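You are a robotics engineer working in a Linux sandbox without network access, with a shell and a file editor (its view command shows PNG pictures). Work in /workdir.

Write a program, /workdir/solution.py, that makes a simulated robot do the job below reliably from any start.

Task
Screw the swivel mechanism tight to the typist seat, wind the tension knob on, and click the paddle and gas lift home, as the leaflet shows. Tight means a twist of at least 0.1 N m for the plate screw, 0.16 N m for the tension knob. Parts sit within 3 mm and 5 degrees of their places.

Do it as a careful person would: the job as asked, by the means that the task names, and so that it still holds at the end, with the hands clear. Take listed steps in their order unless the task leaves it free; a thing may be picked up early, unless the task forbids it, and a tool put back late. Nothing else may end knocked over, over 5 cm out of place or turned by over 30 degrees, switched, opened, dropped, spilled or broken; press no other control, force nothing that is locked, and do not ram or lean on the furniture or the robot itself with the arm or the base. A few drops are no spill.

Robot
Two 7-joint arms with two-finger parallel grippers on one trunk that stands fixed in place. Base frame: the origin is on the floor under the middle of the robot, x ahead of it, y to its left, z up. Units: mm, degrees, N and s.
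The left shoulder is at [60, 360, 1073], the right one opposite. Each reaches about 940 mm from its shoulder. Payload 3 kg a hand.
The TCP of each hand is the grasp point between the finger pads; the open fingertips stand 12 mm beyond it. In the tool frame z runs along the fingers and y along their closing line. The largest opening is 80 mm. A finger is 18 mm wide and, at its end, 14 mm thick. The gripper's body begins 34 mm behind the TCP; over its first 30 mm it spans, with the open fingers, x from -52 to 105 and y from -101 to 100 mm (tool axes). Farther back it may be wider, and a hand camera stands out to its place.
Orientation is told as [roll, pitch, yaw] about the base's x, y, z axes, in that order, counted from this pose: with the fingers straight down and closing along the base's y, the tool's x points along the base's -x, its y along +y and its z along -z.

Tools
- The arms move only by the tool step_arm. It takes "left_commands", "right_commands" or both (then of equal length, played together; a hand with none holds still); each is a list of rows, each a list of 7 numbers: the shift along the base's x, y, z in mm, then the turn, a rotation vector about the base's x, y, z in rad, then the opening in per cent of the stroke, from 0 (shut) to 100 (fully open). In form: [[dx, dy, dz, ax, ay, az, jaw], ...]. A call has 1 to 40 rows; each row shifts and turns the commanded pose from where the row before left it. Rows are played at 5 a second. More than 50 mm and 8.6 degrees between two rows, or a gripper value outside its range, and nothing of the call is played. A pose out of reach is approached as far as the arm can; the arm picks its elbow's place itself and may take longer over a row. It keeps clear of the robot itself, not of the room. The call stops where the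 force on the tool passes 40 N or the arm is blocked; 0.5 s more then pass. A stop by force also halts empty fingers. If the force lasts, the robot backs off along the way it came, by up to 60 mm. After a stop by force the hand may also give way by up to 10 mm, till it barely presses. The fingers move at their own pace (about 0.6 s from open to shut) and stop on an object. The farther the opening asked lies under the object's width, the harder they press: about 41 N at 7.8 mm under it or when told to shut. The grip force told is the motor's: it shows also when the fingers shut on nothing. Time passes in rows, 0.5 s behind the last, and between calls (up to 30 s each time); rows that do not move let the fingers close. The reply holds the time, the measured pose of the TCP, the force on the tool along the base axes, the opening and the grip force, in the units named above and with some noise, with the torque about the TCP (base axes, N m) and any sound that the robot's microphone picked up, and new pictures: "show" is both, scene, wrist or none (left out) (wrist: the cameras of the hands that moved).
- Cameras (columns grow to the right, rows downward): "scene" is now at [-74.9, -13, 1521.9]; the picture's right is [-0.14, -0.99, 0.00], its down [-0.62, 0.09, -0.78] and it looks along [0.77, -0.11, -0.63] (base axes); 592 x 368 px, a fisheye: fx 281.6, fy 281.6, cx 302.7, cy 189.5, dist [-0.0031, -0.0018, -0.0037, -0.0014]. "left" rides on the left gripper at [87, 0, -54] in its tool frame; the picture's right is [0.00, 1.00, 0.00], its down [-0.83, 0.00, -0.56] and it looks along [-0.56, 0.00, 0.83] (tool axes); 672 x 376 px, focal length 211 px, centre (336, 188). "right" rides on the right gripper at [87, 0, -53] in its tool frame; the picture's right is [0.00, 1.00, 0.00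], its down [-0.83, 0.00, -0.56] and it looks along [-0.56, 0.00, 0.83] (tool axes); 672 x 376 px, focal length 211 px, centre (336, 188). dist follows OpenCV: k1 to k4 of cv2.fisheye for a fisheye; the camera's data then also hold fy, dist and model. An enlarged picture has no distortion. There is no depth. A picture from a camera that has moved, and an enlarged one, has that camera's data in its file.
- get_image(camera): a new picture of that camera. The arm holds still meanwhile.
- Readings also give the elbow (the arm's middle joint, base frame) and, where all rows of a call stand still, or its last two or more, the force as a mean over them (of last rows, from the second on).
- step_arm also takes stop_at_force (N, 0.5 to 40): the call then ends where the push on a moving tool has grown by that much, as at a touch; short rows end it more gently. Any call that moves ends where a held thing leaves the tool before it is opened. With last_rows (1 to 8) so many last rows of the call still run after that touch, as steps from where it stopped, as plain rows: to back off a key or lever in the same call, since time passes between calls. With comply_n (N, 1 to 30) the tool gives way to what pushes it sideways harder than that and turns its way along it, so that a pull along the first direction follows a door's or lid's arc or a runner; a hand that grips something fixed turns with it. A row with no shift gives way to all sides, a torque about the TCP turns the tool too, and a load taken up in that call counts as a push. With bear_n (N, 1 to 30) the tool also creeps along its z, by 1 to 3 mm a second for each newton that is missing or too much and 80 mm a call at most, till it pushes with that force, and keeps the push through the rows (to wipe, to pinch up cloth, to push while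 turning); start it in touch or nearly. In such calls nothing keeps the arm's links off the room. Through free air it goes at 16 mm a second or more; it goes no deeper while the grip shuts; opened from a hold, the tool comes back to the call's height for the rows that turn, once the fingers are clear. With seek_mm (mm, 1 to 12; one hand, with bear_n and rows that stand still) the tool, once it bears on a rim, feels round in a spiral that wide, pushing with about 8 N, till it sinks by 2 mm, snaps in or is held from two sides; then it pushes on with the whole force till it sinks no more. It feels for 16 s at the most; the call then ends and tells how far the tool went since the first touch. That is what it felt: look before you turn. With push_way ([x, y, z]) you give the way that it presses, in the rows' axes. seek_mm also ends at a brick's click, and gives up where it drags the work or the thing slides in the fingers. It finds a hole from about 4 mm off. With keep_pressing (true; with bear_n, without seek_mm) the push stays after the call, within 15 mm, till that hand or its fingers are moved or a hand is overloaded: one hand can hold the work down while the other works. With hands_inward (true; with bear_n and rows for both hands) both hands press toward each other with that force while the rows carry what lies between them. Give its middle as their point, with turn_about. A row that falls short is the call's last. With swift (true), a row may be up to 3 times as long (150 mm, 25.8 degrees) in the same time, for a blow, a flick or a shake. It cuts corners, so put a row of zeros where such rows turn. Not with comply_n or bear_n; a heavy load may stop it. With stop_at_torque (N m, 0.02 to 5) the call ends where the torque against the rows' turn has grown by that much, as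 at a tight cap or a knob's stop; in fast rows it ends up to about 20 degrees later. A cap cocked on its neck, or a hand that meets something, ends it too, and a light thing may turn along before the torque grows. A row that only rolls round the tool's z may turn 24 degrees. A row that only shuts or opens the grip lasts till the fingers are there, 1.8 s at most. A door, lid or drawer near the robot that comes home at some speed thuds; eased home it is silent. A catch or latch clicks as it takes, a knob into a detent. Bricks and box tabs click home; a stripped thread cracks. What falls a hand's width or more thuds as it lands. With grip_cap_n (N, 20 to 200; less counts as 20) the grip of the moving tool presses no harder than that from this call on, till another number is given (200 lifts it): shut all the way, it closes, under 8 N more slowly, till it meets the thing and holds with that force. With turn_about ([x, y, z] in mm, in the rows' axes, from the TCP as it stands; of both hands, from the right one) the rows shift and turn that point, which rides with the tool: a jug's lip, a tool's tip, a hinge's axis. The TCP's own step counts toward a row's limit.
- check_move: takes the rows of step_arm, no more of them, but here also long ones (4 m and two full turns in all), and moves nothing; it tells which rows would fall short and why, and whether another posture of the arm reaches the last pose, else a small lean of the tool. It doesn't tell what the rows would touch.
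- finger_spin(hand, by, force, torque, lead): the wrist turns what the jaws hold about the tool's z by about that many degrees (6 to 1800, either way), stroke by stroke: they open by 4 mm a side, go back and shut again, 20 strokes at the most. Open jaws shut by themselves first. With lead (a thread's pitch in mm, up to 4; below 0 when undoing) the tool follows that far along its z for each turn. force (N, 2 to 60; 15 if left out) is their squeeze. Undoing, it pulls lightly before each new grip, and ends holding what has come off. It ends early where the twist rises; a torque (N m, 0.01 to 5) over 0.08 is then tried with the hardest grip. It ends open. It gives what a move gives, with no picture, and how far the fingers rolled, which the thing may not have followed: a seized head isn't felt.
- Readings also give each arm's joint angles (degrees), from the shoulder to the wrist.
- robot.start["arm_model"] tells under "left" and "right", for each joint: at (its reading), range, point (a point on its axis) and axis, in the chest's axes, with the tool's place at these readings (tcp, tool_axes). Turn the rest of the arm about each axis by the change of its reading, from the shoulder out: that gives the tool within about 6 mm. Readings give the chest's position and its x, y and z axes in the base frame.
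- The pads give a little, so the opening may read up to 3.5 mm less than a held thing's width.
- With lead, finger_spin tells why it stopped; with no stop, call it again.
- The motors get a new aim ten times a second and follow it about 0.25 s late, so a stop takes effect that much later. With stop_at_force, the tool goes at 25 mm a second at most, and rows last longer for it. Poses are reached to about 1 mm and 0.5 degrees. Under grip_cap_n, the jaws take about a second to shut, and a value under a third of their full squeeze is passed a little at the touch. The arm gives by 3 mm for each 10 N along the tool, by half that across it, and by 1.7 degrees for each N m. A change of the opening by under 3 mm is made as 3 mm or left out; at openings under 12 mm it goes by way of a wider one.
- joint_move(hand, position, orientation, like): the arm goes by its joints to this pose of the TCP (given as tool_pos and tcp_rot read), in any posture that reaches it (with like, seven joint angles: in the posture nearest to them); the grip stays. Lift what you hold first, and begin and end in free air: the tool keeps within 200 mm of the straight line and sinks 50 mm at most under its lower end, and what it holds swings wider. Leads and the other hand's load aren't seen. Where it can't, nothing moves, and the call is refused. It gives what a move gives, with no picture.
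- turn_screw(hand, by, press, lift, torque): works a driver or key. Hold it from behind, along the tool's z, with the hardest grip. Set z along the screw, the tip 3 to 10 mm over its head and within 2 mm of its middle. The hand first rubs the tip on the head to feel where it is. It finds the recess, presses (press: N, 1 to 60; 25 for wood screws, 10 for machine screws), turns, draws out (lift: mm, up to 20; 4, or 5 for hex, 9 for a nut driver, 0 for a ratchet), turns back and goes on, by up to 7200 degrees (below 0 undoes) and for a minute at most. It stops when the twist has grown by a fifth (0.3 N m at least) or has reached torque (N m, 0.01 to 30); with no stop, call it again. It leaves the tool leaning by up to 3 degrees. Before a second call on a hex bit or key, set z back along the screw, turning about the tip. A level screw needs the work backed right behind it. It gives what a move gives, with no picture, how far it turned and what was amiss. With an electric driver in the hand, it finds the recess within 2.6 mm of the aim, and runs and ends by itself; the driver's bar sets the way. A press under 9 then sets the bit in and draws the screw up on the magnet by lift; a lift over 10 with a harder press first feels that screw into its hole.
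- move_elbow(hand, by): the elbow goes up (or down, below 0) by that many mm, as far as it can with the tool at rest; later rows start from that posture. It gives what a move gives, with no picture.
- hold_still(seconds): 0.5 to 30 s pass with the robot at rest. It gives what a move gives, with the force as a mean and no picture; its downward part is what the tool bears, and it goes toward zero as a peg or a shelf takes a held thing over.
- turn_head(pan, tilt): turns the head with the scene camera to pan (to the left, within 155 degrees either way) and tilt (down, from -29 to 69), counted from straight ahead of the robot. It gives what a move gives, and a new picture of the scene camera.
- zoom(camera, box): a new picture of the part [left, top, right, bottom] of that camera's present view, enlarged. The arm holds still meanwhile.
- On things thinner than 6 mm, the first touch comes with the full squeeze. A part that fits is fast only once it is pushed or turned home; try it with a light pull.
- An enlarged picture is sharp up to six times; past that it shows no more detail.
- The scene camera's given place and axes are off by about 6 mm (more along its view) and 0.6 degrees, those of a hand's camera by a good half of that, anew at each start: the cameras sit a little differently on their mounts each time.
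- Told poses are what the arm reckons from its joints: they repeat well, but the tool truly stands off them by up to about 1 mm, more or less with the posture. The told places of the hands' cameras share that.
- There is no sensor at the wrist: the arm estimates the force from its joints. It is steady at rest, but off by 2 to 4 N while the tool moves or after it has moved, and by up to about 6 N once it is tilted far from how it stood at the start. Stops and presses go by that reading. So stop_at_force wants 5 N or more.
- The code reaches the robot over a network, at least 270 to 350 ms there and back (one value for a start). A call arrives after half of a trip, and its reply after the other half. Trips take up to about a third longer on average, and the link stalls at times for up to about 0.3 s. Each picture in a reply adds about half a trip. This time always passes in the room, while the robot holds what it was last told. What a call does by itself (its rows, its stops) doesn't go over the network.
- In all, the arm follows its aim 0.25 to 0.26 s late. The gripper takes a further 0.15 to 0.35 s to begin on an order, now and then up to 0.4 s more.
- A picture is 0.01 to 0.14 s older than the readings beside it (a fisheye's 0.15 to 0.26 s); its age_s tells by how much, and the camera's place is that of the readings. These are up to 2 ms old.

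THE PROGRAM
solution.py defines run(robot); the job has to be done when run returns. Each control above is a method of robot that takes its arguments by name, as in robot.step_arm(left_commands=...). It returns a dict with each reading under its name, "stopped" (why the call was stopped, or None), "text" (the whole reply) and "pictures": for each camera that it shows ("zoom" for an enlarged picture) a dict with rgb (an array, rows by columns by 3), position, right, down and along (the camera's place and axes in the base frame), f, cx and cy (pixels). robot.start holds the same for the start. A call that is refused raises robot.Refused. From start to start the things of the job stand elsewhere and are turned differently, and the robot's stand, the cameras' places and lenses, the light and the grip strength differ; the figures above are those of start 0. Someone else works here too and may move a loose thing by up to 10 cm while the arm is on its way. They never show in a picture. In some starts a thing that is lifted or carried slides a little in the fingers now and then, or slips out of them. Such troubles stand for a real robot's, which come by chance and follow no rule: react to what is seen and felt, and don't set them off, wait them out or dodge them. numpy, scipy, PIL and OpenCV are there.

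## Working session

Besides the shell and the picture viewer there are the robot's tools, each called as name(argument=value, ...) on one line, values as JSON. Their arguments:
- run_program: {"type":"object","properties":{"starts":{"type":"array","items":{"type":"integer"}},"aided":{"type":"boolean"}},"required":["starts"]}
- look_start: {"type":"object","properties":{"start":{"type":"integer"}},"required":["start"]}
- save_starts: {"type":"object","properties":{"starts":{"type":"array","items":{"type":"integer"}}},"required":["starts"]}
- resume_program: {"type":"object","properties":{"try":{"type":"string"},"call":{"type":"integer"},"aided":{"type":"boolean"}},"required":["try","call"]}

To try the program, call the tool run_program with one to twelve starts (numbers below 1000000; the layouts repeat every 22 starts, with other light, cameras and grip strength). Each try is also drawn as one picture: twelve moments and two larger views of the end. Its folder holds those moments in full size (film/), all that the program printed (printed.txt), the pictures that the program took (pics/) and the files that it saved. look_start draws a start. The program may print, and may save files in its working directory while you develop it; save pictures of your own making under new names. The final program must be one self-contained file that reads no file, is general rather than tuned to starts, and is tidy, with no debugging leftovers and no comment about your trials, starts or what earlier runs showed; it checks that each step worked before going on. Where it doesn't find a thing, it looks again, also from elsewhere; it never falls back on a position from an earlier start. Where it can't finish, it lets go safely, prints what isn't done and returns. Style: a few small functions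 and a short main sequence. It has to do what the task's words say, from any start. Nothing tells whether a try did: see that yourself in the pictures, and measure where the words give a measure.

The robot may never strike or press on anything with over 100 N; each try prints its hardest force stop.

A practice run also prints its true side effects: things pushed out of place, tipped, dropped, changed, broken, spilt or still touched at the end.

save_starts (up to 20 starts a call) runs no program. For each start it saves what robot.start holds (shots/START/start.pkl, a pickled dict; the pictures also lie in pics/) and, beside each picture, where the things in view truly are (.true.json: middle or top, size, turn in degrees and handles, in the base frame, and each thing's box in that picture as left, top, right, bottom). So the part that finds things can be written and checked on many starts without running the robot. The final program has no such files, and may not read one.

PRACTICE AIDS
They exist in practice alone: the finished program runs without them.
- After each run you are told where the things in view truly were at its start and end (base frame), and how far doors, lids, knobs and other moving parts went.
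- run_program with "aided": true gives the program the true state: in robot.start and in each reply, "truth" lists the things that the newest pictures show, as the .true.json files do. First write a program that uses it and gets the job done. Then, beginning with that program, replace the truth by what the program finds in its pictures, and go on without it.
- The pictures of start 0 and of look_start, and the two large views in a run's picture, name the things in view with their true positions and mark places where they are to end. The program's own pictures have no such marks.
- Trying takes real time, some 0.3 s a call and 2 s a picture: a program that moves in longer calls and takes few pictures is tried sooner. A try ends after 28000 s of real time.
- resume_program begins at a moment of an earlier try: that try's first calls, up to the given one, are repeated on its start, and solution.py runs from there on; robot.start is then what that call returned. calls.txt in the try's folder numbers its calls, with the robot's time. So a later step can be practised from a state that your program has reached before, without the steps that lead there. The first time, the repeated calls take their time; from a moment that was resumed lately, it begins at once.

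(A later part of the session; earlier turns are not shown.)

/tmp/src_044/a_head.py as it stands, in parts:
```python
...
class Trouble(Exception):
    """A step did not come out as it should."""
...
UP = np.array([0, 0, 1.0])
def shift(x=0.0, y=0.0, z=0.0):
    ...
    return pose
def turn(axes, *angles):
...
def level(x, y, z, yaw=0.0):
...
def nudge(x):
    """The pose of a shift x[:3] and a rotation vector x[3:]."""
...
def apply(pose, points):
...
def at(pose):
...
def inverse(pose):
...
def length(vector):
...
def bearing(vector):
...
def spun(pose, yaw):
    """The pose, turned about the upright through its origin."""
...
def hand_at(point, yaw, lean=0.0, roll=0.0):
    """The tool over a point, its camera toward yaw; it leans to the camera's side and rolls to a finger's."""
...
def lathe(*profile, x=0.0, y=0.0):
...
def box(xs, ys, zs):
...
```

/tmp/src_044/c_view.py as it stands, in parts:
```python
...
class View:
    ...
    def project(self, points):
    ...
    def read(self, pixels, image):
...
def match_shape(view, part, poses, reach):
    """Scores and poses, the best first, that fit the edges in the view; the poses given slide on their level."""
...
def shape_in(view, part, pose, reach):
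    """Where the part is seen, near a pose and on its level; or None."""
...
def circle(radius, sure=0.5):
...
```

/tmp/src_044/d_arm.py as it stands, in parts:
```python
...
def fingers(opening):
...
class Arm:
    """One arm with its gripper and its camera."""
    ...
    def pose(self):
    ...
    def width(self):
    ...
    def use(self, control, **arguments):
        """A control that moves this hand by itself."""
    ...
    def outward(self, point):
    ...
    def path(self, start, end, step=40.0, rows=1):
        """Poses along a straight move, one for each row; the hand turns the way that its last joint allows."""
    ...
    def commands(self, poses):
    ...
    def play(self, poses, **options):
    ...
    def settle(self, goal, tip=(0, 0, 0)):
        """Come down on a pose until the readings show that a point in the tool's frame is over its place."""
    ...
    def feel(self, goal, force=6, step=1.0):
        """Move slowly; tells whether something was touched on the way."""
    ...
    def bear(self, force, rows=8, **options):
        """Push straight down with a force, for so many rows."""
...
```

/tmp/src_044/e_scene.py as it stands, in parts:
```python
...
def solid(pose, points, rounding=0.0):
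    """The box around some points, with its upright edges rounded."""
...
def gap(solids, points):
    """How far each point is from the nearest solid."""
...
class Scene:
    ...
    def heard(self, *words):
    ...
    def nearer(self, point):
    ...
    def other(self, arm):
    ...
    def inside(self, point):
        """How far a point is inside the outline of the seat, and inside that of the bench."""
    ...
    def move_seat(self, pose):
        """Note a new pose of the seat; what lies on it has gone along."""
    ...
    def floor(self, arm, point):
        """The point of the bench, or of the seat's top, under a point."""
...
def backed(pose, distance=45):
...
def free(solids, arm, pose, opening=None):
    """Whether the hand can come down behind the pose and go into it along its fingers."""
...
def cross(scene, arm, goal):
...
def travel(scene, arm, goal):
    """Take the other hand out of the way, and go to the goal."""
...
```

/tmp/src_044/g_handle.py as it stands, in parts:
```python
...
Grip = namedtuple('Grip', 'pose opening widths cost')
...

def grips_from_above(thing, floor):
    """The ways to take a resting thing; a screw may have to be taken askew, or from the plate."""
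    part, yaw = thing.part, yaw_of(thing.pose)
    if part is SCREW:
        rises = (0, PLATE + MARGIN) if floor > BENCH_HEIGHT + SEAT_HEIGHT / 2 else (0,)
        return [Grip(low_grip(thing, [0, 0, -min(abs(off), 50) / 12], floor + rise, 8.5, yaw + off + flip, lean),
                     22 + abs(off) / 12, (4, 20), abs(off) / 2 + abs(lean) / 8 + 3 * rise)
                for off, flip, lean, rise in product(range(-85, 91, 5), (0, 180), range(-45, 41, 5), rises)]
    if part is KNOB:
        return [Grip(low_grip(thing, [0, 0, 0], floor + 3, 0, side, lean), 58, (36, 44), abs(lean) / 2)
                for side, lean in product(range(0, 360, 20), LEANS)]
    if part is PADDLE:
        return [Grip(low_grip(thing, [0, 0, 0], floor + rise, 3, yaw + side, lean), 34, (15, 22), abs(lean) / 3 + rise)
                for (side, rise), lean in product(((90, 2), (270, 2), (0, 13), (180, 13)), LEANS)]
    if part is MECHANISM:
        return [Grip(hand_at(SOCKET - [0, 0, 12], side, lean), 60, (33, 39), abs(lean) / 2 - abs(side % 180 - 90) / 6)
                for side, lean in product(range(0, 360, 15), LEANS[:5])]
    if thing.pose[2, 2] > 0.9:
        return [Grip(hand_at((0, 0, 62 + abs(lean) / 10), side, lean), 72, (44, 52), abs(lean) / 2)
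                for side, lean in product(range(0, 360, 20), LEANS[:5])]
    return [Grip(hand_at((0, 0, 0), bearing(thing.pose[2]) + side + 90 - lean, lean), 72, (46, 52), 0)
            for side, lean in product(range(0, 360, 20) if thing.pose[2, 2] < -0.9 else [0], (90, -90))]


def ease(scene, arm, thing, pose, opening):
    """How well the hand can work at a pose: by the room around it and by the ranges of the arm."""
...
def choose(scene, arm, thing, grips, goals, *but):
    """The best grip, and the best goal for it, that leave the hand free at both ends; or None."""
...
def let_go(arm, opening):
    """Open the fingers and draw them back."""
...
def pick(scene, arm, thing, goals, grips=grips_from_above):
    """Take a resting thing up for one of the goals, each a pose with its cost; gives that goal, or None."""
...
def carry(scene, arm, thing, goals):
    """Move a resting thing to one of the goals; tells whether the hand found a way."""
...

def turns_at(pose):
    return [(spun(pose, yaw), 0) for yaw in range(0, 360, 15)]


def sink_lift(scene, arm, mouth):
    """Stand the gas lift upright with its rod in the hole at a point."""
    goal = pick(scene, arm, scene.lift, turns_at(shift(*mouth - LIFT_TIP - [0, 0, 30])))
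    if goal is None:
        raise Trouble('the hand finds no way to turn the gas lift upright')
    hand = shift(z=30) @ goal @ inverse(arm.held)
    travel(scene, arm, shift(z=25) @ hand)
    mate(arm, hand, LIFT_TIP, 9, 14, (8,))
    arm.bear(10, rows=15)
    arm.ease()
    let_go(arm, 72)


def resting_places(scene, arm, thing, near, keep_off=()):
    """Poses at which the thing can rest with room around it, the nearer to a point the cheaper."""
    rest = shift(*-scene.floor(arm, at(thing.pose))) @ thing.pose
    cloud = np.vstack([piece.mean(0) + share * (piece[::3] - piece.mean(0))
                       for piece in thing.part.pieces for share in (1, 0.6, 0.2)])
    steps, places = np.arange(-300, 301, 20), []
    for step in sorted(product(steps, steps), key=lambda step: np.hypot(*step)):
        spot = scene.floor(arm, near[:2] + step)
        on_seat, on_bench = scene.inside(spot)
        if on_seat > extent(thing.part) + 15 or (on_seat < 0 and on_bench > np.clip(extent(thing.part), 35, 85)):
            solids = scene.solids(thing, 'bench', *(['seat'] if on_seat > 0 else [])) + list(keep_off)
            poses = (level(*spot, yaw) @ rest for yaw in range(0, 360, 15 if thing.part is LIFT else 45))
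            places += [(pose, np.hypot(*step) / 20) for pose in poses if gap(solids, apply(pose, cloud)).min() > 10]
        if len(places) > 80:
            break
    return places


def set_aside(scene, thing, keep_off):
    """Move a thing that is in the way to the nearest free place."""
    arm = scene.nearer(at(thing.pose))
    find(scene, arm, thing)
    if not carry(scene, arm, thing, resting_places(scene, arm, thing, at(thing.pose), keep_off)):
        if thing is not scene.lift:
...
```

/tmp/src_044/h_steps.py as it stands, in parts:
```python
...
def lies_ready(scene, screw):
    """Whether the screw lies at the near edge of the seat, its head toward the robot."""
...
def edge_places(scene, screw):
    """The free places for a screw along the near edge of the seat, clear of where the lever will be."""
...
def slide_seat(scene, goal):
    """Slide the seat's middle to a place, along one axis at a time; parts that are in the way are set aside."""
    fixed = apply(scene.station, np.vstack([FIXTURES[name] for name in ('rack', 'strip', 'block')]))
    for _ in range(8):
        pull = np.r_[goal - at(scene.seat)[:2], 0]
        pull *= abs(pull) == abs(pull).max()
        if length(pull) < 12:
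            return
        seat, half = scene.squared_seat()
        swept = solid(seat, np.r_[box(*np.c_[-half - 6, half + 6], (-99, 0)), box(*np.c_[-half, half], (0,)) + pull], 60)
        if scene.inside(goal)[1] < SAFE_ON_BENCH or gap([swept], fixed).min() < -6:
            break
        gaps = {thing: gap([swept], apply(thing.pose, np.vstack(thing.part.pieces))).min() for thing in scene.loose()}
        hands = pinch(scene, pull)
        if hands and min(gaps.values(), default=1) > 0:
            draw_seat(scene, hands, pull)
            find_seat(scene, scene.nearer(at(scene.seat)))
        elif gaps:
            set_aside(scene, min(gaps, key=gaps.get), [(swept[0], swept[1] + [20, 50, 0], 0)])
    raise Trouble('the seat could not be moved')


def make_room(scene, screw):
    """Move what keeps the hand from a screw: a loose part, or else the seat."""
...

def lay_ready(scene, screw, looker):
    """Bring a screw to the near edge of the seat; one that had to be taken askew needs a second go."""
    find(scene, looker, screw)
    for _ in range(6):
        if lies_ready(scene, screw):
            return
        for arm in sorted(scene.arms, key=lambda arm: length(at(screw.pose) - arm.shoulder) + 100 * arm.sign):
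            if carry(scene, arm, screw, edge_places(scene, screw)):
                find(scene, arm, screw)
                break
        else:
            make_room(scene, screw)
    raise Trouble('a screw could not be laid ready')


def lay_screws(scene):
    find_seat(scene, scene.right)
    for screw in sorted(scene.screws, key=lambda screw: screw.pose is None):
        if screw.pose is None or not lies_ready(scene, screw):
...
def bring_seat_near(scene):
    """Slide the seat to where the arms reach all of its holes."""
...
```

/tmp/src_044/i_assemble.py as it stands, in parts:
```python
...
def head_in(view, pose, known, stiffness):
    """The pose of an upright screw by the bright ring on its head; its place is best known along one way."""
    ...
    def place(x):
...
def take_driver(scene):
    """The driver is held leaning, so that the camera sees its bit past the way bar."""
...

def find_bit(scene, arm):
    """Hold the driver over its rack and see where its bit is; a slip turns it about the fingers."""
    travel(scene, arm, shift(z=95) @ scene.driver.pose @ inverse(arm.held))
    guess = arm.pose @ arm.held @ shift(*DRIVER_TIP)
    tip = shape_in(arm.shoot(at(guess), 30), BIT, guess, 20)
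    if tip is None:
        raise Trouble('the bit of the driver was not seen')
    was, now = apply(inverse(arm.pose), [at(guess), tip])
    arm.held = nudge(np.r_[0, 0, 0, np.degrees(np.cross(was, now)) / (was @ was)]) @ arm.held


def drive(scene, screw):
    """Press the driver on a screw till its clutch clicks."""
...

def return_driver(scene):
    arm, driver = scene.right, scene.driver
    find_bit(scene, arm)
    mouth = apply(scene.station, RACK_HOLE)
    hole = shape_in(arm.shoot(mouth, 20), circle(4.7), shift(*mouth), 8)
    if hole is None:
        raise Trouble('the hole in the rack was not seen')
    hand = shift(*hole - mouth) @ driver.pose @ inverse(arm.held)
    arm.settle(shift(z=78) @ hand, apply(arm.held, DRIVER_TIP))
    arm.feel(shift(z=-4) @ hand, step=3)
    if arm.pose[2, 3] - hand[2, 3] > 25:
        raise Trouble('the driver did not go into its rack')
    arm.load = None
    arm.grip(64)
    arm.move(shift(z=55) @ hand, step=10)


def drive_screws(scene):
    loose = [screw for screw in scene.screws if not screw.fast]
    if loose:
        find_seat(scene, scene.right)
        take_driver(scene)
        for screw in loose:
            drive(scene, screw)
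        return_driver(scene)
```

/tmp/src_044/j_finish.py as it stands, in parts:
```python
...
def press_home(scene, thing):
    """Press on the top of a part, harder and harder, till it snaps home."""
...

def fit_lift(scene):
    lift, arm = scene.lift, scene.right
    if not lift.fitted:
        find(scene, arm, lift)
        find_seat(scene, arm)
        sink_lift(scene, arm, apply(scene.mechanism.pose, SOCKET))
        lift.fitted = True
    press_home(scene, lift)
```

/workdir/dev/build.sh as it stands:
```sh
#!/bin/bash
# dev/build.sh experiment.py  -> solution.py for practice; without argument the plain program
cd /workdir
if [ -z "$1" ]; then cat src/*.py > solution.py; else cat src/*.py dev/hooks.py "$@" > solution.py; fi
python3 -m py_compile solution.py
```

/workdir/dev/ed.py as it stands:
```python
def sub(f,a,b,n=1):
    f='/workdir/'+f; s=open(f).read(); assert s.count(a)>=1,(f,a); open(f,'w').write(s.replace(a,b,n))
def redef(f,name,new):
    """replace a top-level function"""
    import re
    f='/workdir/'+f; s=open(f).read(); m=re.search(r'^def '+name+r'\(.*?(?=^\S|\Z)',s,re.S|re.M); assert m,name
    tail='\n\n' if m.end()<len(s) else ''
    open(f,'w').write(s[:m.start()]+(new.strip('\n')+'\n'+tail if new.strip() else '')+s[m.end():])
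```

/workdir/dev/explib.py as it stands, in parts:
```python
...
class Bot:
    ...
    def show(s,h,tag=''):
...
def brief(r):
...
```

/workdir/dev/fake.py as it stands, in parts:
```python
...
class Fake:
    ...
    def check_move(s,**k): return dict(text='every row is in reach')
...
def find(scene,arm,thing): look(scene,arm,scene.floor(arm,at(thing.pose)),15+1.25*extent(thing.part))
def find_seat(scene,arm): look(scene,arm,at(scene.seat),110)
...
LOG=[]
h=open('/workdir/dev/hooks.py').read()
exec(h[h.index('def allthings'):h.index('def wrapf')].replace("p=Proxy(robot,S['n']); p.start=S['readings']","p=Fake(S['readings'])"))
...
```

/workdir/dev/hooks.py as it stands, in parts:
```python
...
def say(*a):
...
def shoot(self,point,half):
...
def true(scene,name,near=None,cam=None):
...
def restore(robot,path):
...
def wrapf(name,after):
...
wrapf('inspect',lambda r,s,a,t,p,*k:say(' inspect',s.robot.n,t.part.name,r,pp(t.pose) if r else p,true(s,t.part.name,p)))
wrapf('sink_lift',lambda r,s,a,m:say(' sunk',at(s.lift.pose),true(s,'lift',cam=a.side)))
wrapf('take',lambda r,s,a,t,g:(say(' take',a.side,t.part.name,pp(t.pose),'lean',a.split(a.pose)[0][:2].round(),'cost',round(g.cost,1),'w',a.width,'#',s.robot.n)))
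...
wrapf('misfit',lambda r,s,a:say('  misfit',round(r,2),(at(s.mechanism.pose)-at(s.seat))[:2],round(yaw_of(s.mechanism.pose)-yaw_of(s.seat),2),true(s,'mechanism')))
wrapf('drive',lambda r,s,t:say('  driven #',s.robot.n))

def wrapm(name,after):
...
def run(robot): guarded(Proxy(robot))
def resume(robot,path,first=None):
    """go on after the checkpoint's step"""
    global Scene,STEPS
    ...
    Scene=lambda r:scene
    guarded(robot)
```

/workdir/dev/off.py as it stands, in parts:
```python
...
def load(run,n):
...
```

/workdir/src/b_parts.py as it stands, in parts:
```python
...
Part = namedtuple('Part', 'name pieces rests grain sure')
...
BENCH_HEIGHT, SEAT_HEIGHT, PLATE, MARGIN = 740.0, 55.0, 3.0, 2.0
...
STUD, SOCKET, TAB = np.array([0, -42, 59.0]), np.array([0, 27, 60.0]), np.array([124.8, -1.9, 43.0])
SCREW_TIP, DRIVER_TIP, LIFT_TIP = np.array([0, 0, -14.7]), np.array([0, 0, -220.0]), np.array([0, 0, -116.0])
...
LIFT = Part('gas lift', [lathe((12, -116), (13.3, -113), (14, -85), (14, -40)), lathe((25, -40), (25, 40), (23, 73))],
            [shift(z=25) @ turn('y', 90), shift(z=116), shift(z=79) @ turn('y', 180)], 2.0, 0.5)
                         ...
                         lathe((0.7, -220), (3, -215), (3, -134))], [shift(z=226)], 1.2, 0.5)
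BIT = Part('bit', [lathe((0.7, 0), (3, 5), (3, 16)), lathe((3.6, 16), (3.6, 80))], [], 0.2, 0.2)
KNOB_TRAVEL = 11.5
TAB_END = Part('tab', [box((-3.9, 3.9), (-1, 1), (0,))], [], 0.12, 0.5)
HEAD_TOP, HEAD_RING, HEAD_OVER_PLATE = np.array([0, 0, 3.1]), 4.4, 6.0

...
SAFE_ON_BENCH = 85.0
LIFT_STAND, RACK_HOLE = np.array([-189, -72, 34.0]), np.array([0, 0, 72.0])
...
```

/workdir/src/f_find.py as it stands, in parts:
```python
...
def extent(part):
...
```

```bash
cd /workdir; python3 - <<'E'
import sys; sys.path.insert(0,'dev')
from ed import *
sub('src/b_parts.py',"BIT = Part('bit', [lathe((0.7, 0), (3, 5), (3, 16)), lathe((3.6, 16), (3.6, 80))], [], 0.2, 0.2)","BIT = Part('bit', [lathe((0.7, 0), (3, 5), (3, 16))], [], 0.2, 0.42)")
redef('src/i_assemble.py','find_bit','''
def find_bit(scene, arm):
    """Hold the driver over the plain wood of its rack and see where its bit ends; a slip turns it about the fingers."""
    travel(scene, arm, shift(0, 20, 95) @ scene.driver.pose @ inverse(arm.held))
    guess = arm.pose @ arm.held @ shift(*DRIVER_TIP)
    view = arm.shoot(at(guess), 30)
    tips = [at(pose) for score, pose in match_shape(view, BIT, [guess], 20) if score > BIT.sure]
    if not tips:
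        raise Trouble('the bit of the driver was not seen')
    was, now = apply(inverse(arm.pose), [at(guess), min(tips, key=lambda tip: view.project(tip)[1])])
    arm.held = nudge(np.r_[0, 0, 0, np.degrees(np.cross(was, now)) / (was @ was)]) @ arm.held
''')
redef('src/i_assemble.py','drive','''
def drive(scene, screw, forces=(9, 9, 12, 12, 15, 15, 18, 18)):
    """Press the driver on a screw, harder and harder, till its clutch clicks; note how far the screw has gone down."""
    arm = scene.right
    find_bit(scene, arm)

    def hand(top):
        return level(*top - DRIVER_TIP, arm.outward(top)) @ inverse(arm.held)
    travel(scene, arm, shift(z=28) @ hand(at(screw.pose)))
    seen = head_in(arm.shoot(at(screw.pose), 16), screw.pose, UP, 3)
    scene.move_seat(shift(*(apply(seen, HEAD_TOP) - at(screw.pose))[:2]) @ scene.seat)
    on_top = hand(apply(screw.pose, HEAD_TOP))
    arm.settle(shift(z=8) @ on_top, apply(arm.held, DRIVER_TIP))
    arm.feel(shift(z=-9) @ on_top, force=5)
    scene.sounds.clear()
    for force in forces:
        if not scene.heard('click'):
            arm.bear(force, rows=10)
    arm.ease()
    seated = arm.bench + SEAT_HEIGHT + PLATE + HEAD_SEATED
    screw.pose[2, 3] = np.clip(apply(arm.pose @ arm.held, DRIVER_TIP)[2] - HEAD_TOP[2] + RECESS, seated, screw.pose[2, 3])
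    screw.fast = scene.heard('click') and screw.pose[2, 3] < seated + 2.5
    arm.move(shift(z=25) @ on_top, step=6)
''')
redef('src/i_assemble.py','return_driver','''
def return_driver(scene):
    arm, mouth = scene.right, apply(scene.station, RACK_HOLE)
    find_bit(scene, arm)
    hole = shape_in(arm.shoot(mouth, 20), circle(4.7), shift(*mouth), 12)
    if hole is None:
        raise Trouble('the hole in the rack was not seen')
    hand = shift(*hole - DRIVER_TIP) @ inverse(arm.held)
    mate(arm, hand, DRIVER_TIP, 45, 70, (3, 5))
    arm.load = None
    arm.grip(64)
    arm.move(shift(z=55) @ arm.aim, step=10)
''')
redef('src/i_assemble.py','drive_screws','''
def drive_screws(scene):
    if not all(screw.fast for screw in scene.screws):
        find_seat(scene, scene.right)
        take_driver(scene)
        for screw in scene.screws * 3:
            if not screw.fast:
                drive(scene, screw)
        return_driver(scene)
    if not all(screw.fast for screw in scene.screws):
        raise Trouble('a screw did not go down tight')
''')
sub('src/b_parts.py',"HEAD_TOP, HEAD_RING, HEAD_OVER_PLATE = np.array([0, 0, 3.1]), 4.4, 6.0","HEAD_TOP, HEAD_RING, RECESS, HEAD_OVER_PLATE, HEAD_SEATED = np.array([0, 0, 3.1]), 4.4, 1.5, 6.0, 1.5")

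# the screw: a stop on the way
redef('src/h_steps.py','lay_ready','''
def lay_ready(scene, screw, looker):
    """Bring a screw to the near edge of the seat; one that had to be taken or laid askew needs a second go."""
    find(scene, looker, screw)
    for _ in range(7):
        if lies_ready(scene, screw):
            return
        places = edge_places(scene, screw)
        askew = [(spun(pose, yaw), cost) for pose, cost in places for yaw in range(30, 360, 30)]
        arms = sorted(scene.arms, key=lambda arm: length(at(screw.pose) - arm.shoulder) + 100 * arm.sign)
        for goals, arm in product((places, askew), arms):
            if carry(scene, arm, screw, goals):
                find(scene, arm, screw)
                break
        else:
            make_room(scene, screw)
    raise Trouble('a screw could not be laid ready')
''')
sub('src/h_steps.py',"""        swept = solid(seat, np.r_[box(*np.c_[-half - 6, half + 6], (-99, 0)), box(*np.c_[-half, half], (0,)) + pull], 60)
        if scene.inside(goal)[1] < SAFE_ON_BENCH or gap([swept], fixed).min() < -6:
""","""        body = box(*np.c_[-half - 6, half + 6], (-99, 0))
        swept = solid(seat, np.r_[body, box(*np.c_[-half, half], (0,)) + pull], 60)
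        if scene.inside(goal)[1] < SAFE_ON_BENCH or gap([solid(shift(*pull) @ seat, body, 60)], fixed).min() < -14:
""")

# the lift's grips
sub('src/g_handle.py',"""    return [Grip(hand_at((0, 0, 0), bearing(thing.pose[2]) + side + 90 - lean, lean), 72, (46, 52), 0)
            for side, lean in product(range(0, 360, 20) if thing.pose[2, 2] < -0.9 else [0], (90, -90))]
""","""    if thing.pose[2, 2] < -0.9:
        return [Grip(hand_at((0, 0, 0), side, lean), 72, (46, 52), 0)
                for side, lean in product(range(0, 360, 20), (90, -90))]
    return grips_across(thing, (0, 12, -12, 24, -24), 50)
""")
sub('src/g_handle.py',"def grips_from_above(",'''def grips_across(lift, places, width):
    """The ways to take the lying gas lift at places along its axis, where it has a width."""
    return [Grip(inverse(lift.pose) @ level(*apply(lift.pose, along * UP), bearing(lift.pose[:3, 2]) + flip)
                 @ turn('XY', 180 + roll, lean) @ shift(z=-rise), width + 14, (width - 5, width + 3),
                 abs(along) / 2 + abs(lean) / 5 + abs(roll) / 4 + rise / 2)
            for along, flip, lean, roll, rise in product(places, (0, 180), (0, 15, -15, 30, -30), range(-16, 17, 8), (0, 5))]


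def grips_from_above(''')
s=open('src/g_handle.py').read(); s=s[:s.index('def turns_at')]+'''def turns_at(pose):
    return [(spun(pose, yaw), 0) for yaw in range(0, 360, 15)]


def resting_places(scene, arm, thing, keep_off=()):
    """Poses at which the thing can rest with room around it, each with its cost; the nearest come first."""
    rest = shift(*-scene.floor(arm, at(thing.pose))) @ thing.pose
    cloud = np.vstack([piece.mean(0) + share * (piece[::3] - piece.mean(0))
                       for piece in thing.part.pieces for share in (1, 0.6, 0.2)])
    for step in sorted(product(range(-400, 401, 20), repeat=2), key=lambda step: np.hypot(*step)):
        spot = scene.floor(arm, at(thing.pose)[:2] + step)
        on_seat, on_bench = scene.inside(spot)
        if on_seat > extent(thing.part) + 15 or (on_seat < 0 and on_bench > np.clip(extent(thing.part), 35, 85)):
            solids = scene.solids(thing, 'bench', *(['seat'] if on_seat > 0 else [])) + list(keep_off)
            poses = (level(*spot, yaw) @ rest for yaw in range(0, 360, 15 if thing.part is LIFT else 45))
            yield from ((pose, np.hypot(*step) / 20) for pose in poses if gap(solids, apply(pose, cloud)).min() > 10)


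def drag_lift(scene, arm):
    """Draw the lying gas lift, by the end of its rod, to where the fingers get round its middle."""
    lift, solids = scene.lift, scene.solids(scene.lift)
    end, grips = shift(*apply(lift.pose, LIFT_TIP + 10 * UP)), grips_across(lift, (0, 12, -12), 50)[::3]
    skin, goals = lathe(*((25 if z > -45 else 14, z) for z in range(-116, 74, 9))), []
    for move in product(range(-60, 61, 20), range(-60, 61, 20), [0], range(-30, 31, 10)):
        poses = [end @ level(*share * np.array(move)) @ inverse(end) @ lift.pose for share in (0.3, 0.6, 1)]
        if min(scene.inside(point)[1] for point in apply(poses[-1], [-60 * UP, 60 * UP])) > 20 \\
                and all(gap(solids, apply(pose, skin) + 7 * UP).min() > 1 for pose in poses):
            ways = sum(free(solids, arm, poses[-1] @ grip.pose, grip.opening) for grip in grips)
            goals += [(poses[-1], length(move) / 20 - min(ways, 20))] * (ways > 0)
    choice = choose(scene, arm, lift, grips_across(lift, (-95, -106), 27), goals)
    if choice is not None:
        grip, goal = choice
        arm.opening = grip.opening
        travel(scene, arm, backed(lift.pose @ grip.pose))
        close_on(arm, lift, grip)
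        arm.move(shift(z=10) @ arm.aim, *(shift(z=rise) @ goal @ grip.pose for rise in (14, 3)), step=3)
        let_go(arm, grip.opening)


def fetch(scene, thing, goals, grips=grips_from_above):
    """Take a thing up for one of the goals; if no hand can, it is first put where one can. Gives arm and goal."""
    for _ in range(4):
        near = scene.nearer(at(thing.pose))
        find(scene, near, thing)
        for arm in (near, scene.other(near)):
            goal = pick(scene, arm, thing, goals, grips)
            if goal is not None:
                return arm, goal
        solids, plain = scene.solids(thing), sorted(grips(thing, scene.floor(near, at(thing.pose))[2]), key=lambda grip: grip.cost)
        useful = [(arm, grip) for arm, grip in product(scene.arms, plain[:20])
                  if any(free(solids, arm, goal @ grip.pose, grip.opening) for goal, _ in goals)]
        handy = (place for place in resting_places(scene, near, thing)
                 if place[1] > 0 and any(free(solids, arm, place[0] @ grip.pose, grip.opening + 10) for arm, grip in useful))
        if not carry(scene, near, thing, list(islice(handy, 60))) and thing is scene.lift:
            drag_lift(scene, near)
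    raise Trouble(f'no hand finds a way to bring the {thing.part.name} to its place')


def sink_lift(scene, mouth):
    """Stand the gas lift upright with its rod in the hole at a point."""
    arm, goal = fetch(scene, scene.lift, turns_at(shift(*mouth - LIFT_TIP - [0, 0, 30])))
    hand = shift(z=30) @ goal @ inverse(arm.held)
    travel(scene, arm, shift(z=25) @ hand)
    mate(arm, hand, LIFT_TIP, 9, 14, (8,))
    arm.bear(10, rows=15)
    arm.ease()
    let_go(arm, 72)


def set_aside(scene, thing, keep_off):
    """Move a thing that is in the way to the nearest free place."""
    arm = scene.nearer(at(thing.pose))
    find(scene, arm, thing)
    if not carry(scene, arm, thing, list(islice(resting_places(scene, arm, thing, keep_off), 80))):
        if thing is not scene.lift:
            raise Trouble(f'no free place for the {thing.part.name}')
        sink_lift(scene, apply(scene.station, LIFT_STAND))
'''
open('src/g_handle.py','w').write(s)
redef('src/j_finish.py','fetch','')
redef('src/j_finish.py','fit_lift','''
def fit_lift(scene):
    if not scene.lift.fitted:
        find_seat(scene, scene.right)
        sink_lift(scene, apply(scene.mechanism.pose, SOCKET))
        scene.lift.fitted = True
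    press_home(scene, scene.lift)
''')
sub('dev/hooks.py',"wrapf('sink_lift',lambda r,s,a,m:say(' sunk',at(s.lift.pose),true(s,'lift',cam=a.side)))","wrapf('sink_lift',lambda r,s,m:say(' sunk',at(s.lift.pose),true(s,'lift',cam='right')))\nwrapf('drag_lift',lambda r,s,a:say(' dragged',at(s.lift.pose),bearing(s.lift.pose[:3,2]),true(s,'lift',cam='right')))")
sub('dev/hooks.py',"wrapf('drive',lambda r,s,t:say('  driven #',s.robot.n))","wrapf('drive',lambda r,s,t,*a:say('  driven #',s.robot.n,t.fast,round(t.pose[2,3]-s.right.bench-58,1)))")
sub('dev/hooks.py',"def resume(robot,path","""def here(robot,*paths):
    for p in paths:
        S=pickle.load(open('/workdir/runs/'+p,'rb'))
        if abs(S['readings']['clock']-robot.start['clock'])<0.2: return p
def resume(robot,path""")
E
head -5 src/j_finish.py; python3 dev/lint.py
cat > dev/x14.py <<'E'
exec(open('/workdir/dev/fake.py').read())
Arm.bear=lambda s,*a,**k:None
def mate(arm,hand,*a): arm.move(shift(z=-20)@hand)
def close_on(arm,thing,grip):
    arm.feel(thing.pose@grip.pose,step=4); arm.grip(np.mean(grip.widths)); arm.load,arm.held=thing,inverse(grip.pose); LOG.append(f'drag({grip.cost:.0f})')
def test(name,f):
    LOG.clear(); t0=time.time()
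    try: f(); r='ok'
    except Trouble as e: r=e
    print(name,r,LOG,round(time.time()-t0))
for k in (0,6,7,11,9):
    run=f'044_start{k}'
    cks=[c for c in('place_mechanism','lay_screws','survey') if glob.glob(f'/workdir/runs/{run}/ck_{c}.pkl')]
    scene=restore(None,f'/workdir/runs/{run}/ck_{cks[0]}.pkl'); scene.retrying=False
    if k==7: test('seat7',lambda:bring_seat_near(scene)); scene.mechanism.pose=scene.seat
    for s in scene.screws: s.pose=None
    test(k,lambda:sink_lift(scene,apply(scene.mechanism.pose,SOCKET)))
scene=restore(None,'/workdir/runs/044_start9/ck_wind_knob.pkl'); tab = scene.mechanism.pose @ shift(*TAB)
test('paddle9',lambda:fetch(scene,scene.paddle,[(tab @ turn('z', -90), 0)], side_grips))
scene=restore(None,'/workdir/runs/044_start8/ck_survey.pkl')
test('screws8',lambda:lay_screws(scene)); test('seat8',lambda:bring_seat_near(scene))
E
python3 dev/x14.py
```

```text
def bring_over(scene, thing, place, goals, grips, mark):
    """Bring a thing over the pin at a place, whose end looks like the mark; gives the arm and its pose as they meet."""
    arm, goal = fetch(scene, thing, goals, grips)
undefined set()
unused {'own'}
long [364, 744, 934, 975, 1121, 1125, 1250, 1488] lines 1666Traceback (most recent call last):
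  File "/workdir/dev/x14.py", line 17, in <module>
    test(k,lambda:sink_lift(scene,apply(scene.mechanism.pose,SOCKET)))
    ~~~~^^^^^^^^^^^^^^^^^^^^^^^^^^^^^^^^^^^^^^^^^^^^^^^^^^^^^^^^^^^^^^
  File "/workdir/dev/x14.py", line 8, in test
    try: f(); r='ok'
         ~^^
  File "/workdir/dev/x14.py", line 17, in <lambda>
    test(k,lambda:sink_lift(scene,apply(scene.mechanism.pose,SOCKET)))
                  ~~~~~~~~~^^^^^^^^^^^^^^^^^^^^^^^^^^^^^^^^^^^^^^^^^^
  File "/workdir/src/g_handle.py", line 221, in sink_lift
    arm, goal = fetch(scene, scene.lift, turns_at(shift(*mouth - LIFT_TIP - [0, 0, 30])))
                ~~~~~^^^^^^^^^^^^^^^^^^^^^^^^^^^^^^^^^^^^^^^^^^^^^^^^^^^^^^^^^^^^^^^^^^^^
  File "/workdir/src/g_handle.py", line 215, in fetch
    drag_lift(scene, near)
    ~~~~~~~~~^^^^^^^^^^^^^
  File "/workdir/src/g_handle.py", line 189, in drag_lift
    goals += [(poses[-1], length(move) / 20 - min(ways, 20))] * (ways > 0)
             ~~~~~~~~~~~~~~~~~~~~~~~~~~~~~~~~~~~~~~~~~~~~~~~~~^~~~~~~~~~~~
TypeError: can't multiply sequence by non-int of type 'numpy.bool'
```

```bash
cd /workdir; python3 - <<'E'
import sys; sys.path.insert(0,'dev')
from ed import *
sub('src/g_handle.py',"            goals += [(poses[-1], length(move) / 20 - min(ways, 20))] * (ways > 0)","            goals += [(poses[-1], length(move) / 20 - min(ways, 20))] if ways else []")
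E
python3 dev/x14.py
```

```text
0 ok ['drag(60)', 'r:lift(16)'] 12
6 ok ['r:lift(16)'] 1
seat7 ok ['seat[-83.   0.]'] 0
7 ok ['r:lift(6)'] 0
11 ok ['r:lift(6)'] 0
9 ok ['r:lift(0)'] 0
paddle9 ok ['l:paddle(21)', 'l:paddle(10)'] 1
screws8 ok ['r:screw(5)', 'r:screw(12)', 'r:screw(41)', 'r:screw(0)', 'r:screw(6)'] 6
seat8 ok ['seat[-85.   0.]'] 0/workdir/src/d_arm.py:114: UserWarning: Gimbal lock detected. Setting third angle to zero since it is not possible to uniquely determine all angles.
  reply = self.call('step_arm', **self.commands(part), **options)
```

```bash
cd /workdir; grep CHECKPOINT runs/044_start0/printed.txt | head -4; cat > dev/e20.py <<'E'
def stuck(robot,path):
    scene=restore(robot,'/workdir/runs/'+path); arm=scene.right; arm.readings.update(robot.start); arm.opening=arm.width if arm.width<30 else 0
    for a in scene.arms: a.aim=a.pose
    say(robot.start['text'][:900])
    def q(tag): show(arm,tag); say('     elbow',arm.readings['right_elbow'])
    q('at')
    say(scene.robot.check_move(**arm.commands(arm.path(arm.aim,shift(z=30)@arm.aim,10)))['text'][:900])
    r=arm.play(arm.path(arm.aim,shift(z=30)@arm.aim,10)); say(brief(r)); q('up')
    for by in (60,-120):
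        try: say(brief(arm.use('move_elbow',by=by))); q(f'elbow {by}')
        except Exception as e: say('ERR',e)
        say(scene.robot.check_move(**arm.commands(arm.path(arm.aim,shift(z=30)@arm.aim,10)))['text'][:500])
    r=arm.play(arm.path(arm.aim,shift(z=30)@arm.aim,10)); say(brief(r)); q('up')
    try: say(brief(arm.use('joint_move',position=[350,-450,1150],orientation=[0,0,0],like=[0,-20,0,140,0,60,0]))); q('joint')
    except Exception as e: say('ERR',e)
def driving(robot):
    scene=restore(robot,'/workdir/runs/044_start11/ck_set_screws.pkl'); scene.retrying=False; arm=scene.right
    wrapm('bear',lambda r,a,f,**k:say('      bear',f,at(a.pose),a.force,a.readings['right_torque']))
    find_seat(scene,arm); take_driver(scene)
    for screw,forces in zip(scene.screws,[(9,9,9,9,9,12,12,15,15,18,18),(13,)*8,(17,)*8,(9, 9, 12, 12, 15, 15, 18, 18)]):
        drive(scene,screw,forces); say('   true',true(scene,'plate screw',at(screw.pose),cam='right'),true(scene,'seat'))
    return_driver(scene); say(true(scene,'electric',cam='right'))
    for _ in range(2):
        take_driver(scene); drive(scene,scene.screws[0]); return_driver(scene); say(true(scene,'electric',cam='right'))
def run(robot):
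    c=robot.start['clock']; say('clock',c)
    if abs(c-862.6)<1: stuck(robot,'044_start1/ck_place_mechanism.pkl')
    elif abs(c-1028.5)<1: stuck(robot,'044_start9/ck_set_screws.pkl')
    elif abs(c-1051.1)<1: driving(robot)
    else:
        scene=restore(robot,'/workdir/runs/044_start0/ck_place_mechanism.pkl'); scene.retrying=False
        fit_lift(scene)
E
dev/build.sh dev/e20.py
```

```text
CHECKPOINT survey call 67 clock 185.1
CHECKPOINT lay_screws call 151 clock 368.8
CHECKPOINT bring_seat_near call 175 clock 448.9
CHECKPOINT place_mechanism call 238 clock 603.6
```

resume_program(try="044_start1", call=360, aided=true)

```text
start 1: the program ran to its end; ended at 875 s after 8 calls; force stops 0; side effects: none; picture: runs/045_start1/film.png
truly, at the start (base frame, mm): typist seat middle [709.0, -17.0, 767.0], turned 2.0 degrees; swivel mechanism middle [671.0, 340.0, 770.0], turned 111.0 degrees; plate screw middle [540.0, -260.0, 744.0], turned -154.0 degrees; tension knob middle [911.0, 380.0, 754.0], turned 124.0 degrees; lever paddle middle [820.0, 344.0, 750.0], turned -84.0 degrees; short gas lift middle [540.0, -334.0, 765.0], turned 39.0 degrees; electric cross screwdriver middle [805.0, -263.0, 899.0], turned -90.0 degrees; way bar (green end pushed in: it drives in; red: o middle [800.0, -263.0, 848.0], slid to 5.0 (shut -5.0, open 5.0); cross screwdriver middle [805.0, -348.0, 841.0], turned -90.0 degrees
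truly, at the end (base frame, mm): typist seat middle [666.0, -18.0, 767.0], turned 2.0 degrees; swivel mechanism middle [690.0, -17.0, 825.0], turned 2.0 degrees; plate screw middle [524.0, 18.0, 799.0], turned -52.0 degrees; plate screw middle [528.0, -105.0, 799.0], turned -42.0 degrees; plate screw middle [525.0, -23.0, 799.0], turned 65.0 degrees; tension knob middle [911.0, 380.0, 754.0], turned 124.0 degrees; lever paddle middle [820.0, 344.0, 750.0], turned -84.0 degrees; short gas lift middle [540.0, -334.0, 765.0], turned 39.0 degrees
truly, parts that move: way bar (green end pushed in: it drives in; red: o slides from -5 (shut) to 5 (open) mm: 5 at the start, 5 to 5 on the way, 5 at the end
 1314.1]
right_tool_pos: [615.4, 3.5, 1082.4]
right_tcp_rot: [-0.1, 15.0, 120.0]
right_contact_force: [0.1, -0.9, 2.1]
right_torque: [-0.18, 0.05, 0.08]
right_gripper_width: 21.8
right_gripper_force: 0.1
right_joint angles: [163.8, -60.4, -89.3, 83.5, -72.6, 102.8, -53.3]
right_elbow: [345.9, -356.9, 1230.0]
right hand out of reach, approached as far as the arm can: row 1 (row 1: joint 1 at its end (1 is at the shoulder); short by 6.0 mm and 0.0 degrees)
right joints allow a turn about the tool's z of: [170.0, -150.0]
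chest position: [-0.2, 0.2, 1072.9]
chest axes: [[1.0, 0.0, 0.0002], [0.0, 1.0, -
at # 299 862.6 [615.4, 3.5, 1082.4] [-0.1, 15.0, 120.0] F [0.1, -0.9, 2.1] w 21.8 q [163, -60, -89, 83, -72, 102, -53]
     elbow [345.9, -356.9, 1230.0]
right hand would fall short: row 1, 2, 3 (row 1: joint 1 at its end (1 is at the shoulder); short by 4.0 mm and 0.0 degrees; another posture of the arm reaches the last pose)
right hand out of reach, approached as far as the arm can: row 1 (row 1: joint 1 at its end (1 is at the shoulder); short by 4.0 mm and 0.0 degrees)
up # 301 864.0 [615.9, 2.0, 1089.4] [-0.1, 15.0, 120.0] F [-0.4, -1.8, 0.0] w 21.8 q [163, -59, -89, 83, -72, 103, -53]
     elbow [345.0, -357.2, 1233.0]
right hand out of reach, approached as far as the arm can: row 1
elbow 60 # 302 865.2 [615.7, 2.1, 1089.1] [-0.1, 15.0, 120.0] F [1.4, 0.1, 1.4] w 21.8 q [163, -57, -91, 83, -69, 101, -54]
     elbow [340.2, -355.2, 1242.0]
right hand would fall short: row 1, 2, 3 (row 1: joint 1 at its end (1 is at the shoulder); short by 4.0 mm and 0.0 degrees; another posture of the arm reaches the last pose)
right hand out of reach, approached as far as the arm can: row 1
elbow -120 # 304 866.8 [615.8, 2.0, 1089.0] [-0.1, 15.0, 120.0] F [0.6, -0.2, 1.5] w 21.8 q [163, -59, -89, 83, -71, 102, -53]
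     elbow [343.2, -356.1, 1236.1]
right hand would fall short: row 1, 2, 3 (row 1: joint 1 at its end (1 is at the shoulder); short by 4.0 mm and 0.0 degrees; another posture of the arm reaches the last pose)
right hand out of reach, approached as far as the arm can: row 1 (row 1: joint 1 at its end (1 is at the shoulder); short by 4.0 mm and 0.0 degrees)
up # 306 868.2 [616.7, 0.6, 1095.8] [-0.4, 14.6, 119.4] F [0.9, -1.0, 1.2] w 21.8 q [163, -58, -89, 82, -70, 102, -53]
     elbow [342.1, -356.9, 1238.0]

joint # 307 874.4 [349.9, -449.6, 1150.0] [-0.1, -0.1, -0.1] F [0.3, -0.6, 0.4] w 21.8 q [-18, -47, 0, 148, 0, 79, -17]
     elbow [-109.0, -303.0, 1347.0]
```

resume_program(try="044_start11", call=408, aided=true)

```text
start 11: the program ran to its end; ended at 1454 s after 164 calls; force stops 0; side effects: none; picture: runs/046_start11/film.png
truly, at the start (base frame, mm): typist seat middle [758.0, -1.0, 767.0], turned 179.0 degrees; swivel mechanism middle [645.0, 359.0, 770.0], turned -104.0 degrees; plate screw middle [524.0, -161.0, 744.0], turned -140.0 degrees; plate screw middle [571.0, -403.0, 744.0], turned -58.0 degrees; plate screw middle [683.0, -295.0, 744.0], turned -168.0 degrees; tension knob middle [853.0, 244.0, 754.0], turned 52.0 degrees; lever paddle middle [902.0, 380.0, 750.0], turned 149.0 degrees; short gas lift middle [689.0, -383.0, 765.0], turned -114.0 degrees; electric cross screwdriver middle [805.0, -262.0, 899.0], turned -90.0 degrees; cross screwdriver middle [805.0, -347.0, 841.0], turned -90.0 degrees; way bar (green end pushed in: it drives in; red: o middle [800.0, -262.0, 848.0], slid to 5.0 (shut -5.0, open 5.0); electric cross screwdriver shaft middle [806.0, -262.0, 795.0], turned to -0.0 degrees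 (shut 0.0, open 360.0)
truly, at the end (base frame, mm): typist seat middle [654.0, 24.0, 767.0], turned 177.0 degrees; swivel mechanism middle [632.0, 25.0, 825.0], turned 177.0 degrees; plate screw middle [722.0, -37.0, 793.0], turned 128.0 degrees; plate screw middle [582.0, -30.0, 793.0], turned 115.0 degrees; plate screw middle [602.0, 85.0, 793.0], turned -24.0 degrees; tension knob middle [853.0, 244.0, 754.0], turned 52.0 degrees; lever paddle middle [902.0, 380.0, 750.0], turned 149.0 degrees; short gas lift middle [689.0, -383.0, 765.0], turned -114.0 degrees; electric cross screwdriver middle [809.0, -260.0, 899.0], turned -90.0 degrees; way bar (green end pushed in: it drives in; red: o middle [803.0, -261.0, 849.0], slid to 5.0 (shut -5.0, open 5.0); cross screwdriver middle [805.0, -347.0, 841.0], turned -90.0 degrees; electric cross screwdriver shaft middle [806.0, -262.0, 795.0], turned to -37817.0 degrees (shut 0.0, open 360.0)
truly, parts that move: way bar (green end pushed in: it drives in; red: o slides from -5 (shut) to 5 (open) mm: 5 at the start, 5 to 5 on the way, 5 at the end; electric cross screwdriver shaft turns from 0 (shut) to 360 (open) degrees: -0 at the start, -37817 to -0 on the way, -37817 at the end
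1.7 1006.4] [-0.1  2.5  9.7]
      bear 12 [ 581.9  -31.7 1006.4] [-0.1  2.5  9.7] [-0.23, -0.19, -0.11]
   bear g 15 [ 581.9  -31.8 1006.4] [-0.4  2.  12.1]
      bear 15 [ 581.9  -31.8 1006.4] [-0.4  2.  12.1] [-0.22, -0.14, -0.1]
   bear g 15 [ 582.2  -32.  1006.4] [-0.1  2.2 11.2]
      bear 15 [ 582.2  -32.  1006.4] [-0.1  2.2 11.2] [-0.26, -0.18, -0.09]
   bear g 18 [ 582.7  -31.9 1006.4] [-0.6  0.9 16.3]
      bear 18 [ 582.7  -31.9 1006.4] [-0.6  0.9 16.3] [-0.29, 0.0, 0.0]
   bear g 18 [ 582.7  -32.  1006.4] [ 1.   0.6 15.2]
      bear 18 [ 582.7  -32.  1006.4] [ 1.   0.6 15.2] [-0.25, -0.13, 0.02]
   bear g 2 [ 581.6  -31.1 1006.3] [-1.2  0.9  0.4]
      bear 2 [ 581.6  -31.1 1006.3] [-1.2  0.9  0.4] [-0.13, 0.01, 0.05]
  driven # 523 False 1.5
   feel mate # 533 True [ 0.9 -0.1  4.5] [ 0.3  1.2 -0.5]
  mate driver # 533 [  0.9  -0.1 -65.5]
[([805.0, -263.0, 899.0], -90.0, 0), ([806.0, -263.0, 795.0], None, None)]
driver [ 804.4 -263.8  740.1] [([805.0, -263.0, 899.0], -90.0, 0), ([806.0, -263.0, 795.0], None, None)]
   head 547 (array([ 0.3, -0.7, -0. ]), array([-6.3, 10. ]))
   feel drive # 552 True [ 0.6 -0.3  9. ] [-1.3  0.7 -1.8]
   bear g 9 [ 582.3  -32.3 1006.7] [-0.3  1.6  6.4]
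      bear 9 [ 582.3  -32.3 1006.7] [-0.3  1.6  6.4] [-0.08, 0.03, 0.11]
   bear g 9 [ 582.2  -31.9 1006.7] [-1.1  1.3  5.4]
      bear 9 [ 582.2  -31.9 1006.7] [-1.1  1.3  5.4] [-0.12, 0.02, 0.06]
   bear g 12 [ 582.3  -31.7 1006.7] [-1.2  0.6  9. ]
      bear 12 [ 582.3  -31.7 1006.7] [-1.2  0.6  9. ] [-0.14, 0.12, 0.0]
   bear g 12 [ 582.4  -31.7 1006.7] [-0.9  0.8  9. ]
      bear 12 [ 582.4  -31.7 1006.7] [-0.9  0.8  9. ] [-0.14, 0.12, 0.0]
   bear g 15 [ 582.7  -31.5 1006.7] [-0.6  0.8 10. ]
      bear 15 [ 582.7  -31.5 1006.7] [-0.6  0.8 10. ] [-0.1, 0.09, 0.02]
   bear g 15 [ 582.3  -32.3 1006.7] [-1.7  2.  10.5]
      bear 15 [ 582.3  -32.3 1006.7] [-1.7  2.  10.5] [-0.16, -0.05, -0.06]
   bear g 18 [ 582.5  -32.3 1006.7] [-2.3  3.4 14.9]
      bear 18 [ 582.5  -32.3 1006.7] [-2.3  3.4 14.9] [-0.33, 0.07, -0.08]
   bear g 18 [ 582.5  -32.3 1006.7] [-2.3  3.6 14.9]
      bear 18 [ 582.5  -32.3 1006.7] [-2.3  3.6 14.9] [-0.37, 0.07, -0.08]
   bear g 2 [ 581.9  -31.7 1006.7] [-0.8  2.5 -2.8]
      bear 2 [ 581.9  -31.7 1006.7] [-0.8  2.5 -2.8] [-0.21, -0.05, 0.02]
  driven # 562 False 1.5
   feel mate # 569 True [-0.1  0.6  4.7] [-0.5  2.6 -0.1]
  mate driver # 569 [ -0.1   0.6 -65.3]
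[([809.0, -260.0, 899.0], -90.0, 2), ([806.0, -262.0, 795.0], None, None)]
```

resume_program(try="044_start0", call=238, aided=true)

```text
start 0: the program crashed; ended at 722 s after 32 calls; force stops 0; side effects: ts lift is still touched; picture: runs/047_start0/film.png
truly, at the start (base frame, mm): typist seat middle [781.0, -90.0, 767.0], turned -90.0 degrees; swivel mechanism middle [672.0, 225.0, 770.0], turned 93.0 degrees; plate screw middle [659.0, -526.0, 744.0], turned -157.0 degrees; plate screw middle [725.0, -443.0, 744.0], turned 134.0 degrees; plate screw middle [579.0, -351.0, 744.0], turned -137.0 degrees; plate screw middle [584.0, -174.0, 744.0], turned -163.0 degrees; tension knob middle [833.0, 153.0, 754.0], turned 145.0 degrees; lever paddle middle [816.0, 296.0, 750.0], turned -133.0 degrees; short gas lift middle [786.0, -383.0, 765.0], turned 2.0 degrees; electric cross screwdriver middle [855.0, -362.0, 899.0], turned -90.0 degrees
truly, at the end (base frame, mm): typist seat middle [683.0, -86.0, 767.0], turned -91.0 degrees; swivel mechanism middle [683.0, -110.0, 825.0], turned -91.0 degrees; plate screw middle [555.0, -42.0, 799.0], turned -50.0 degrees; plate screw middle [551.0, -124.0, 799.0], turned 51.0 degrees; plate screw middle [555.0, -83.0, 799.0], turned -55.0 degrees; plate screw middle [553.0, -165.0, 799.0], turned 57.0 degrees; tension knob middle [833.0, 153.0, 754.0], turned 145.0 degrees; lever paddle middle [816.0, 296.0, 750.0], turned -133.0 degrees; short gas lift middle [709.0, -88.0, 952.0], turned 102.0 degrees; electric cross screwdriver middle [855.0, -362.0, 899.0], turned -90.0 degrees; way bar (green end pushed in: it drives in; red: o middle [850.0, -362.0, 848.0], slid to 5.0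 (shut -5.0, open 5.0); electric cross screwdriver shaft middle [856.0, -362.0, 795.0], turned to -0.0 degrees (shut 0.0, open 360.0); cross screwdriver middle [855.0, -447.0, 841.0], turned -90.0 degrees; leaflet middle [1116.0, -84.0, 873.0], turned -88.0 degrees
truly, parts that move: way bar (green end pushed in: it drives in; red: o slides from -5 (shut) to 5 (open) mm: 5 at the start, 5 to 5 on the way, 5 at the end; electric cross screwdriver shaft turns from 0 (shut) to 360 (open) degrees: -0 at the start, -0 to -0 on the way, -0 at the end
clock 604.0
 inspect 241 mechanism True [683.7 -83.4 795.5] y-90.3 [([683.0, -110.0, 825.0], -91.0, 0)]
seat right [683.6 -83.3 795.5] y-90.8 [([683.0, -86.0, 767.0], -91.0, 0)]
 inspect 243 gas lift True [ 788.5 -398.9  765.5] y-85.4 [([786.0, -383.0, 765.0], 2.0, 91)]
 carried False right gas lift # 243
 dragged [ 731.7 -398.2  773.6] -95.49999999999999 [([735.0, -382.0, 768.0], -14.0, 93)]
 inspect 256 gas lift True [ 737.9 -399.1  765.5] y-99.2 [([735.0, -382.0, 768.0], -14.0, 93)]
 take right gas lift [ 734.4 -399.9  765.5] y-94.7 lean [ -1. -16.] cost 12.5 w 48.8 # 263
   feel mate # 268 True [-0.3  0.1 14. ] [-2.5  1.6 -4.8]
   #269 step_arm > the right tool went since the first touch: [1.4, -4.8, -0.5]
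   bear mate 8 [708.  -85.1 959. ] [3.5 3.2 2.9]
  mate gas lift # 270 [ 0.3 -5.4 -0.4]
Traceback (most recent call last):
  File "solution.py", line 1820, in run
    fit_lift(scene)
    ~~~~~~~~^^^^^^^
  File "solution.py", line 1607, in fit_lift
    sink_lift(scene, apply(scene.mechanism.pose, SOCKET))
    ~~~~~~~~~^^^^^^^^^^^^^^^^^^^^^^^^^^^^^^^^^^^^^^^^^^^^
  File "solution.py", line 1730, in g
    r=f(*a,**k); after(r,*a,**k); return r
  File "solution.py", line 1136, in sink_lift
    mate(arm, hand, LIFT_TIP, 9, 14, (8,))
    ~~~~^^^^^^^^^^^^^^^^^^^^^^^^^^^^^^^^^^
  File "solution.py", line 1760, in mate
    try: _mate(arm,hand,*a)
         ~~~~~^^^^^^^^^^^^^
  File "solution.py", line 1040, in mate
    raise Trouble(f'the {arm.load.part.name} did not go into its place')
<run_path>.Trouble: the gas lift did not go into its place
```

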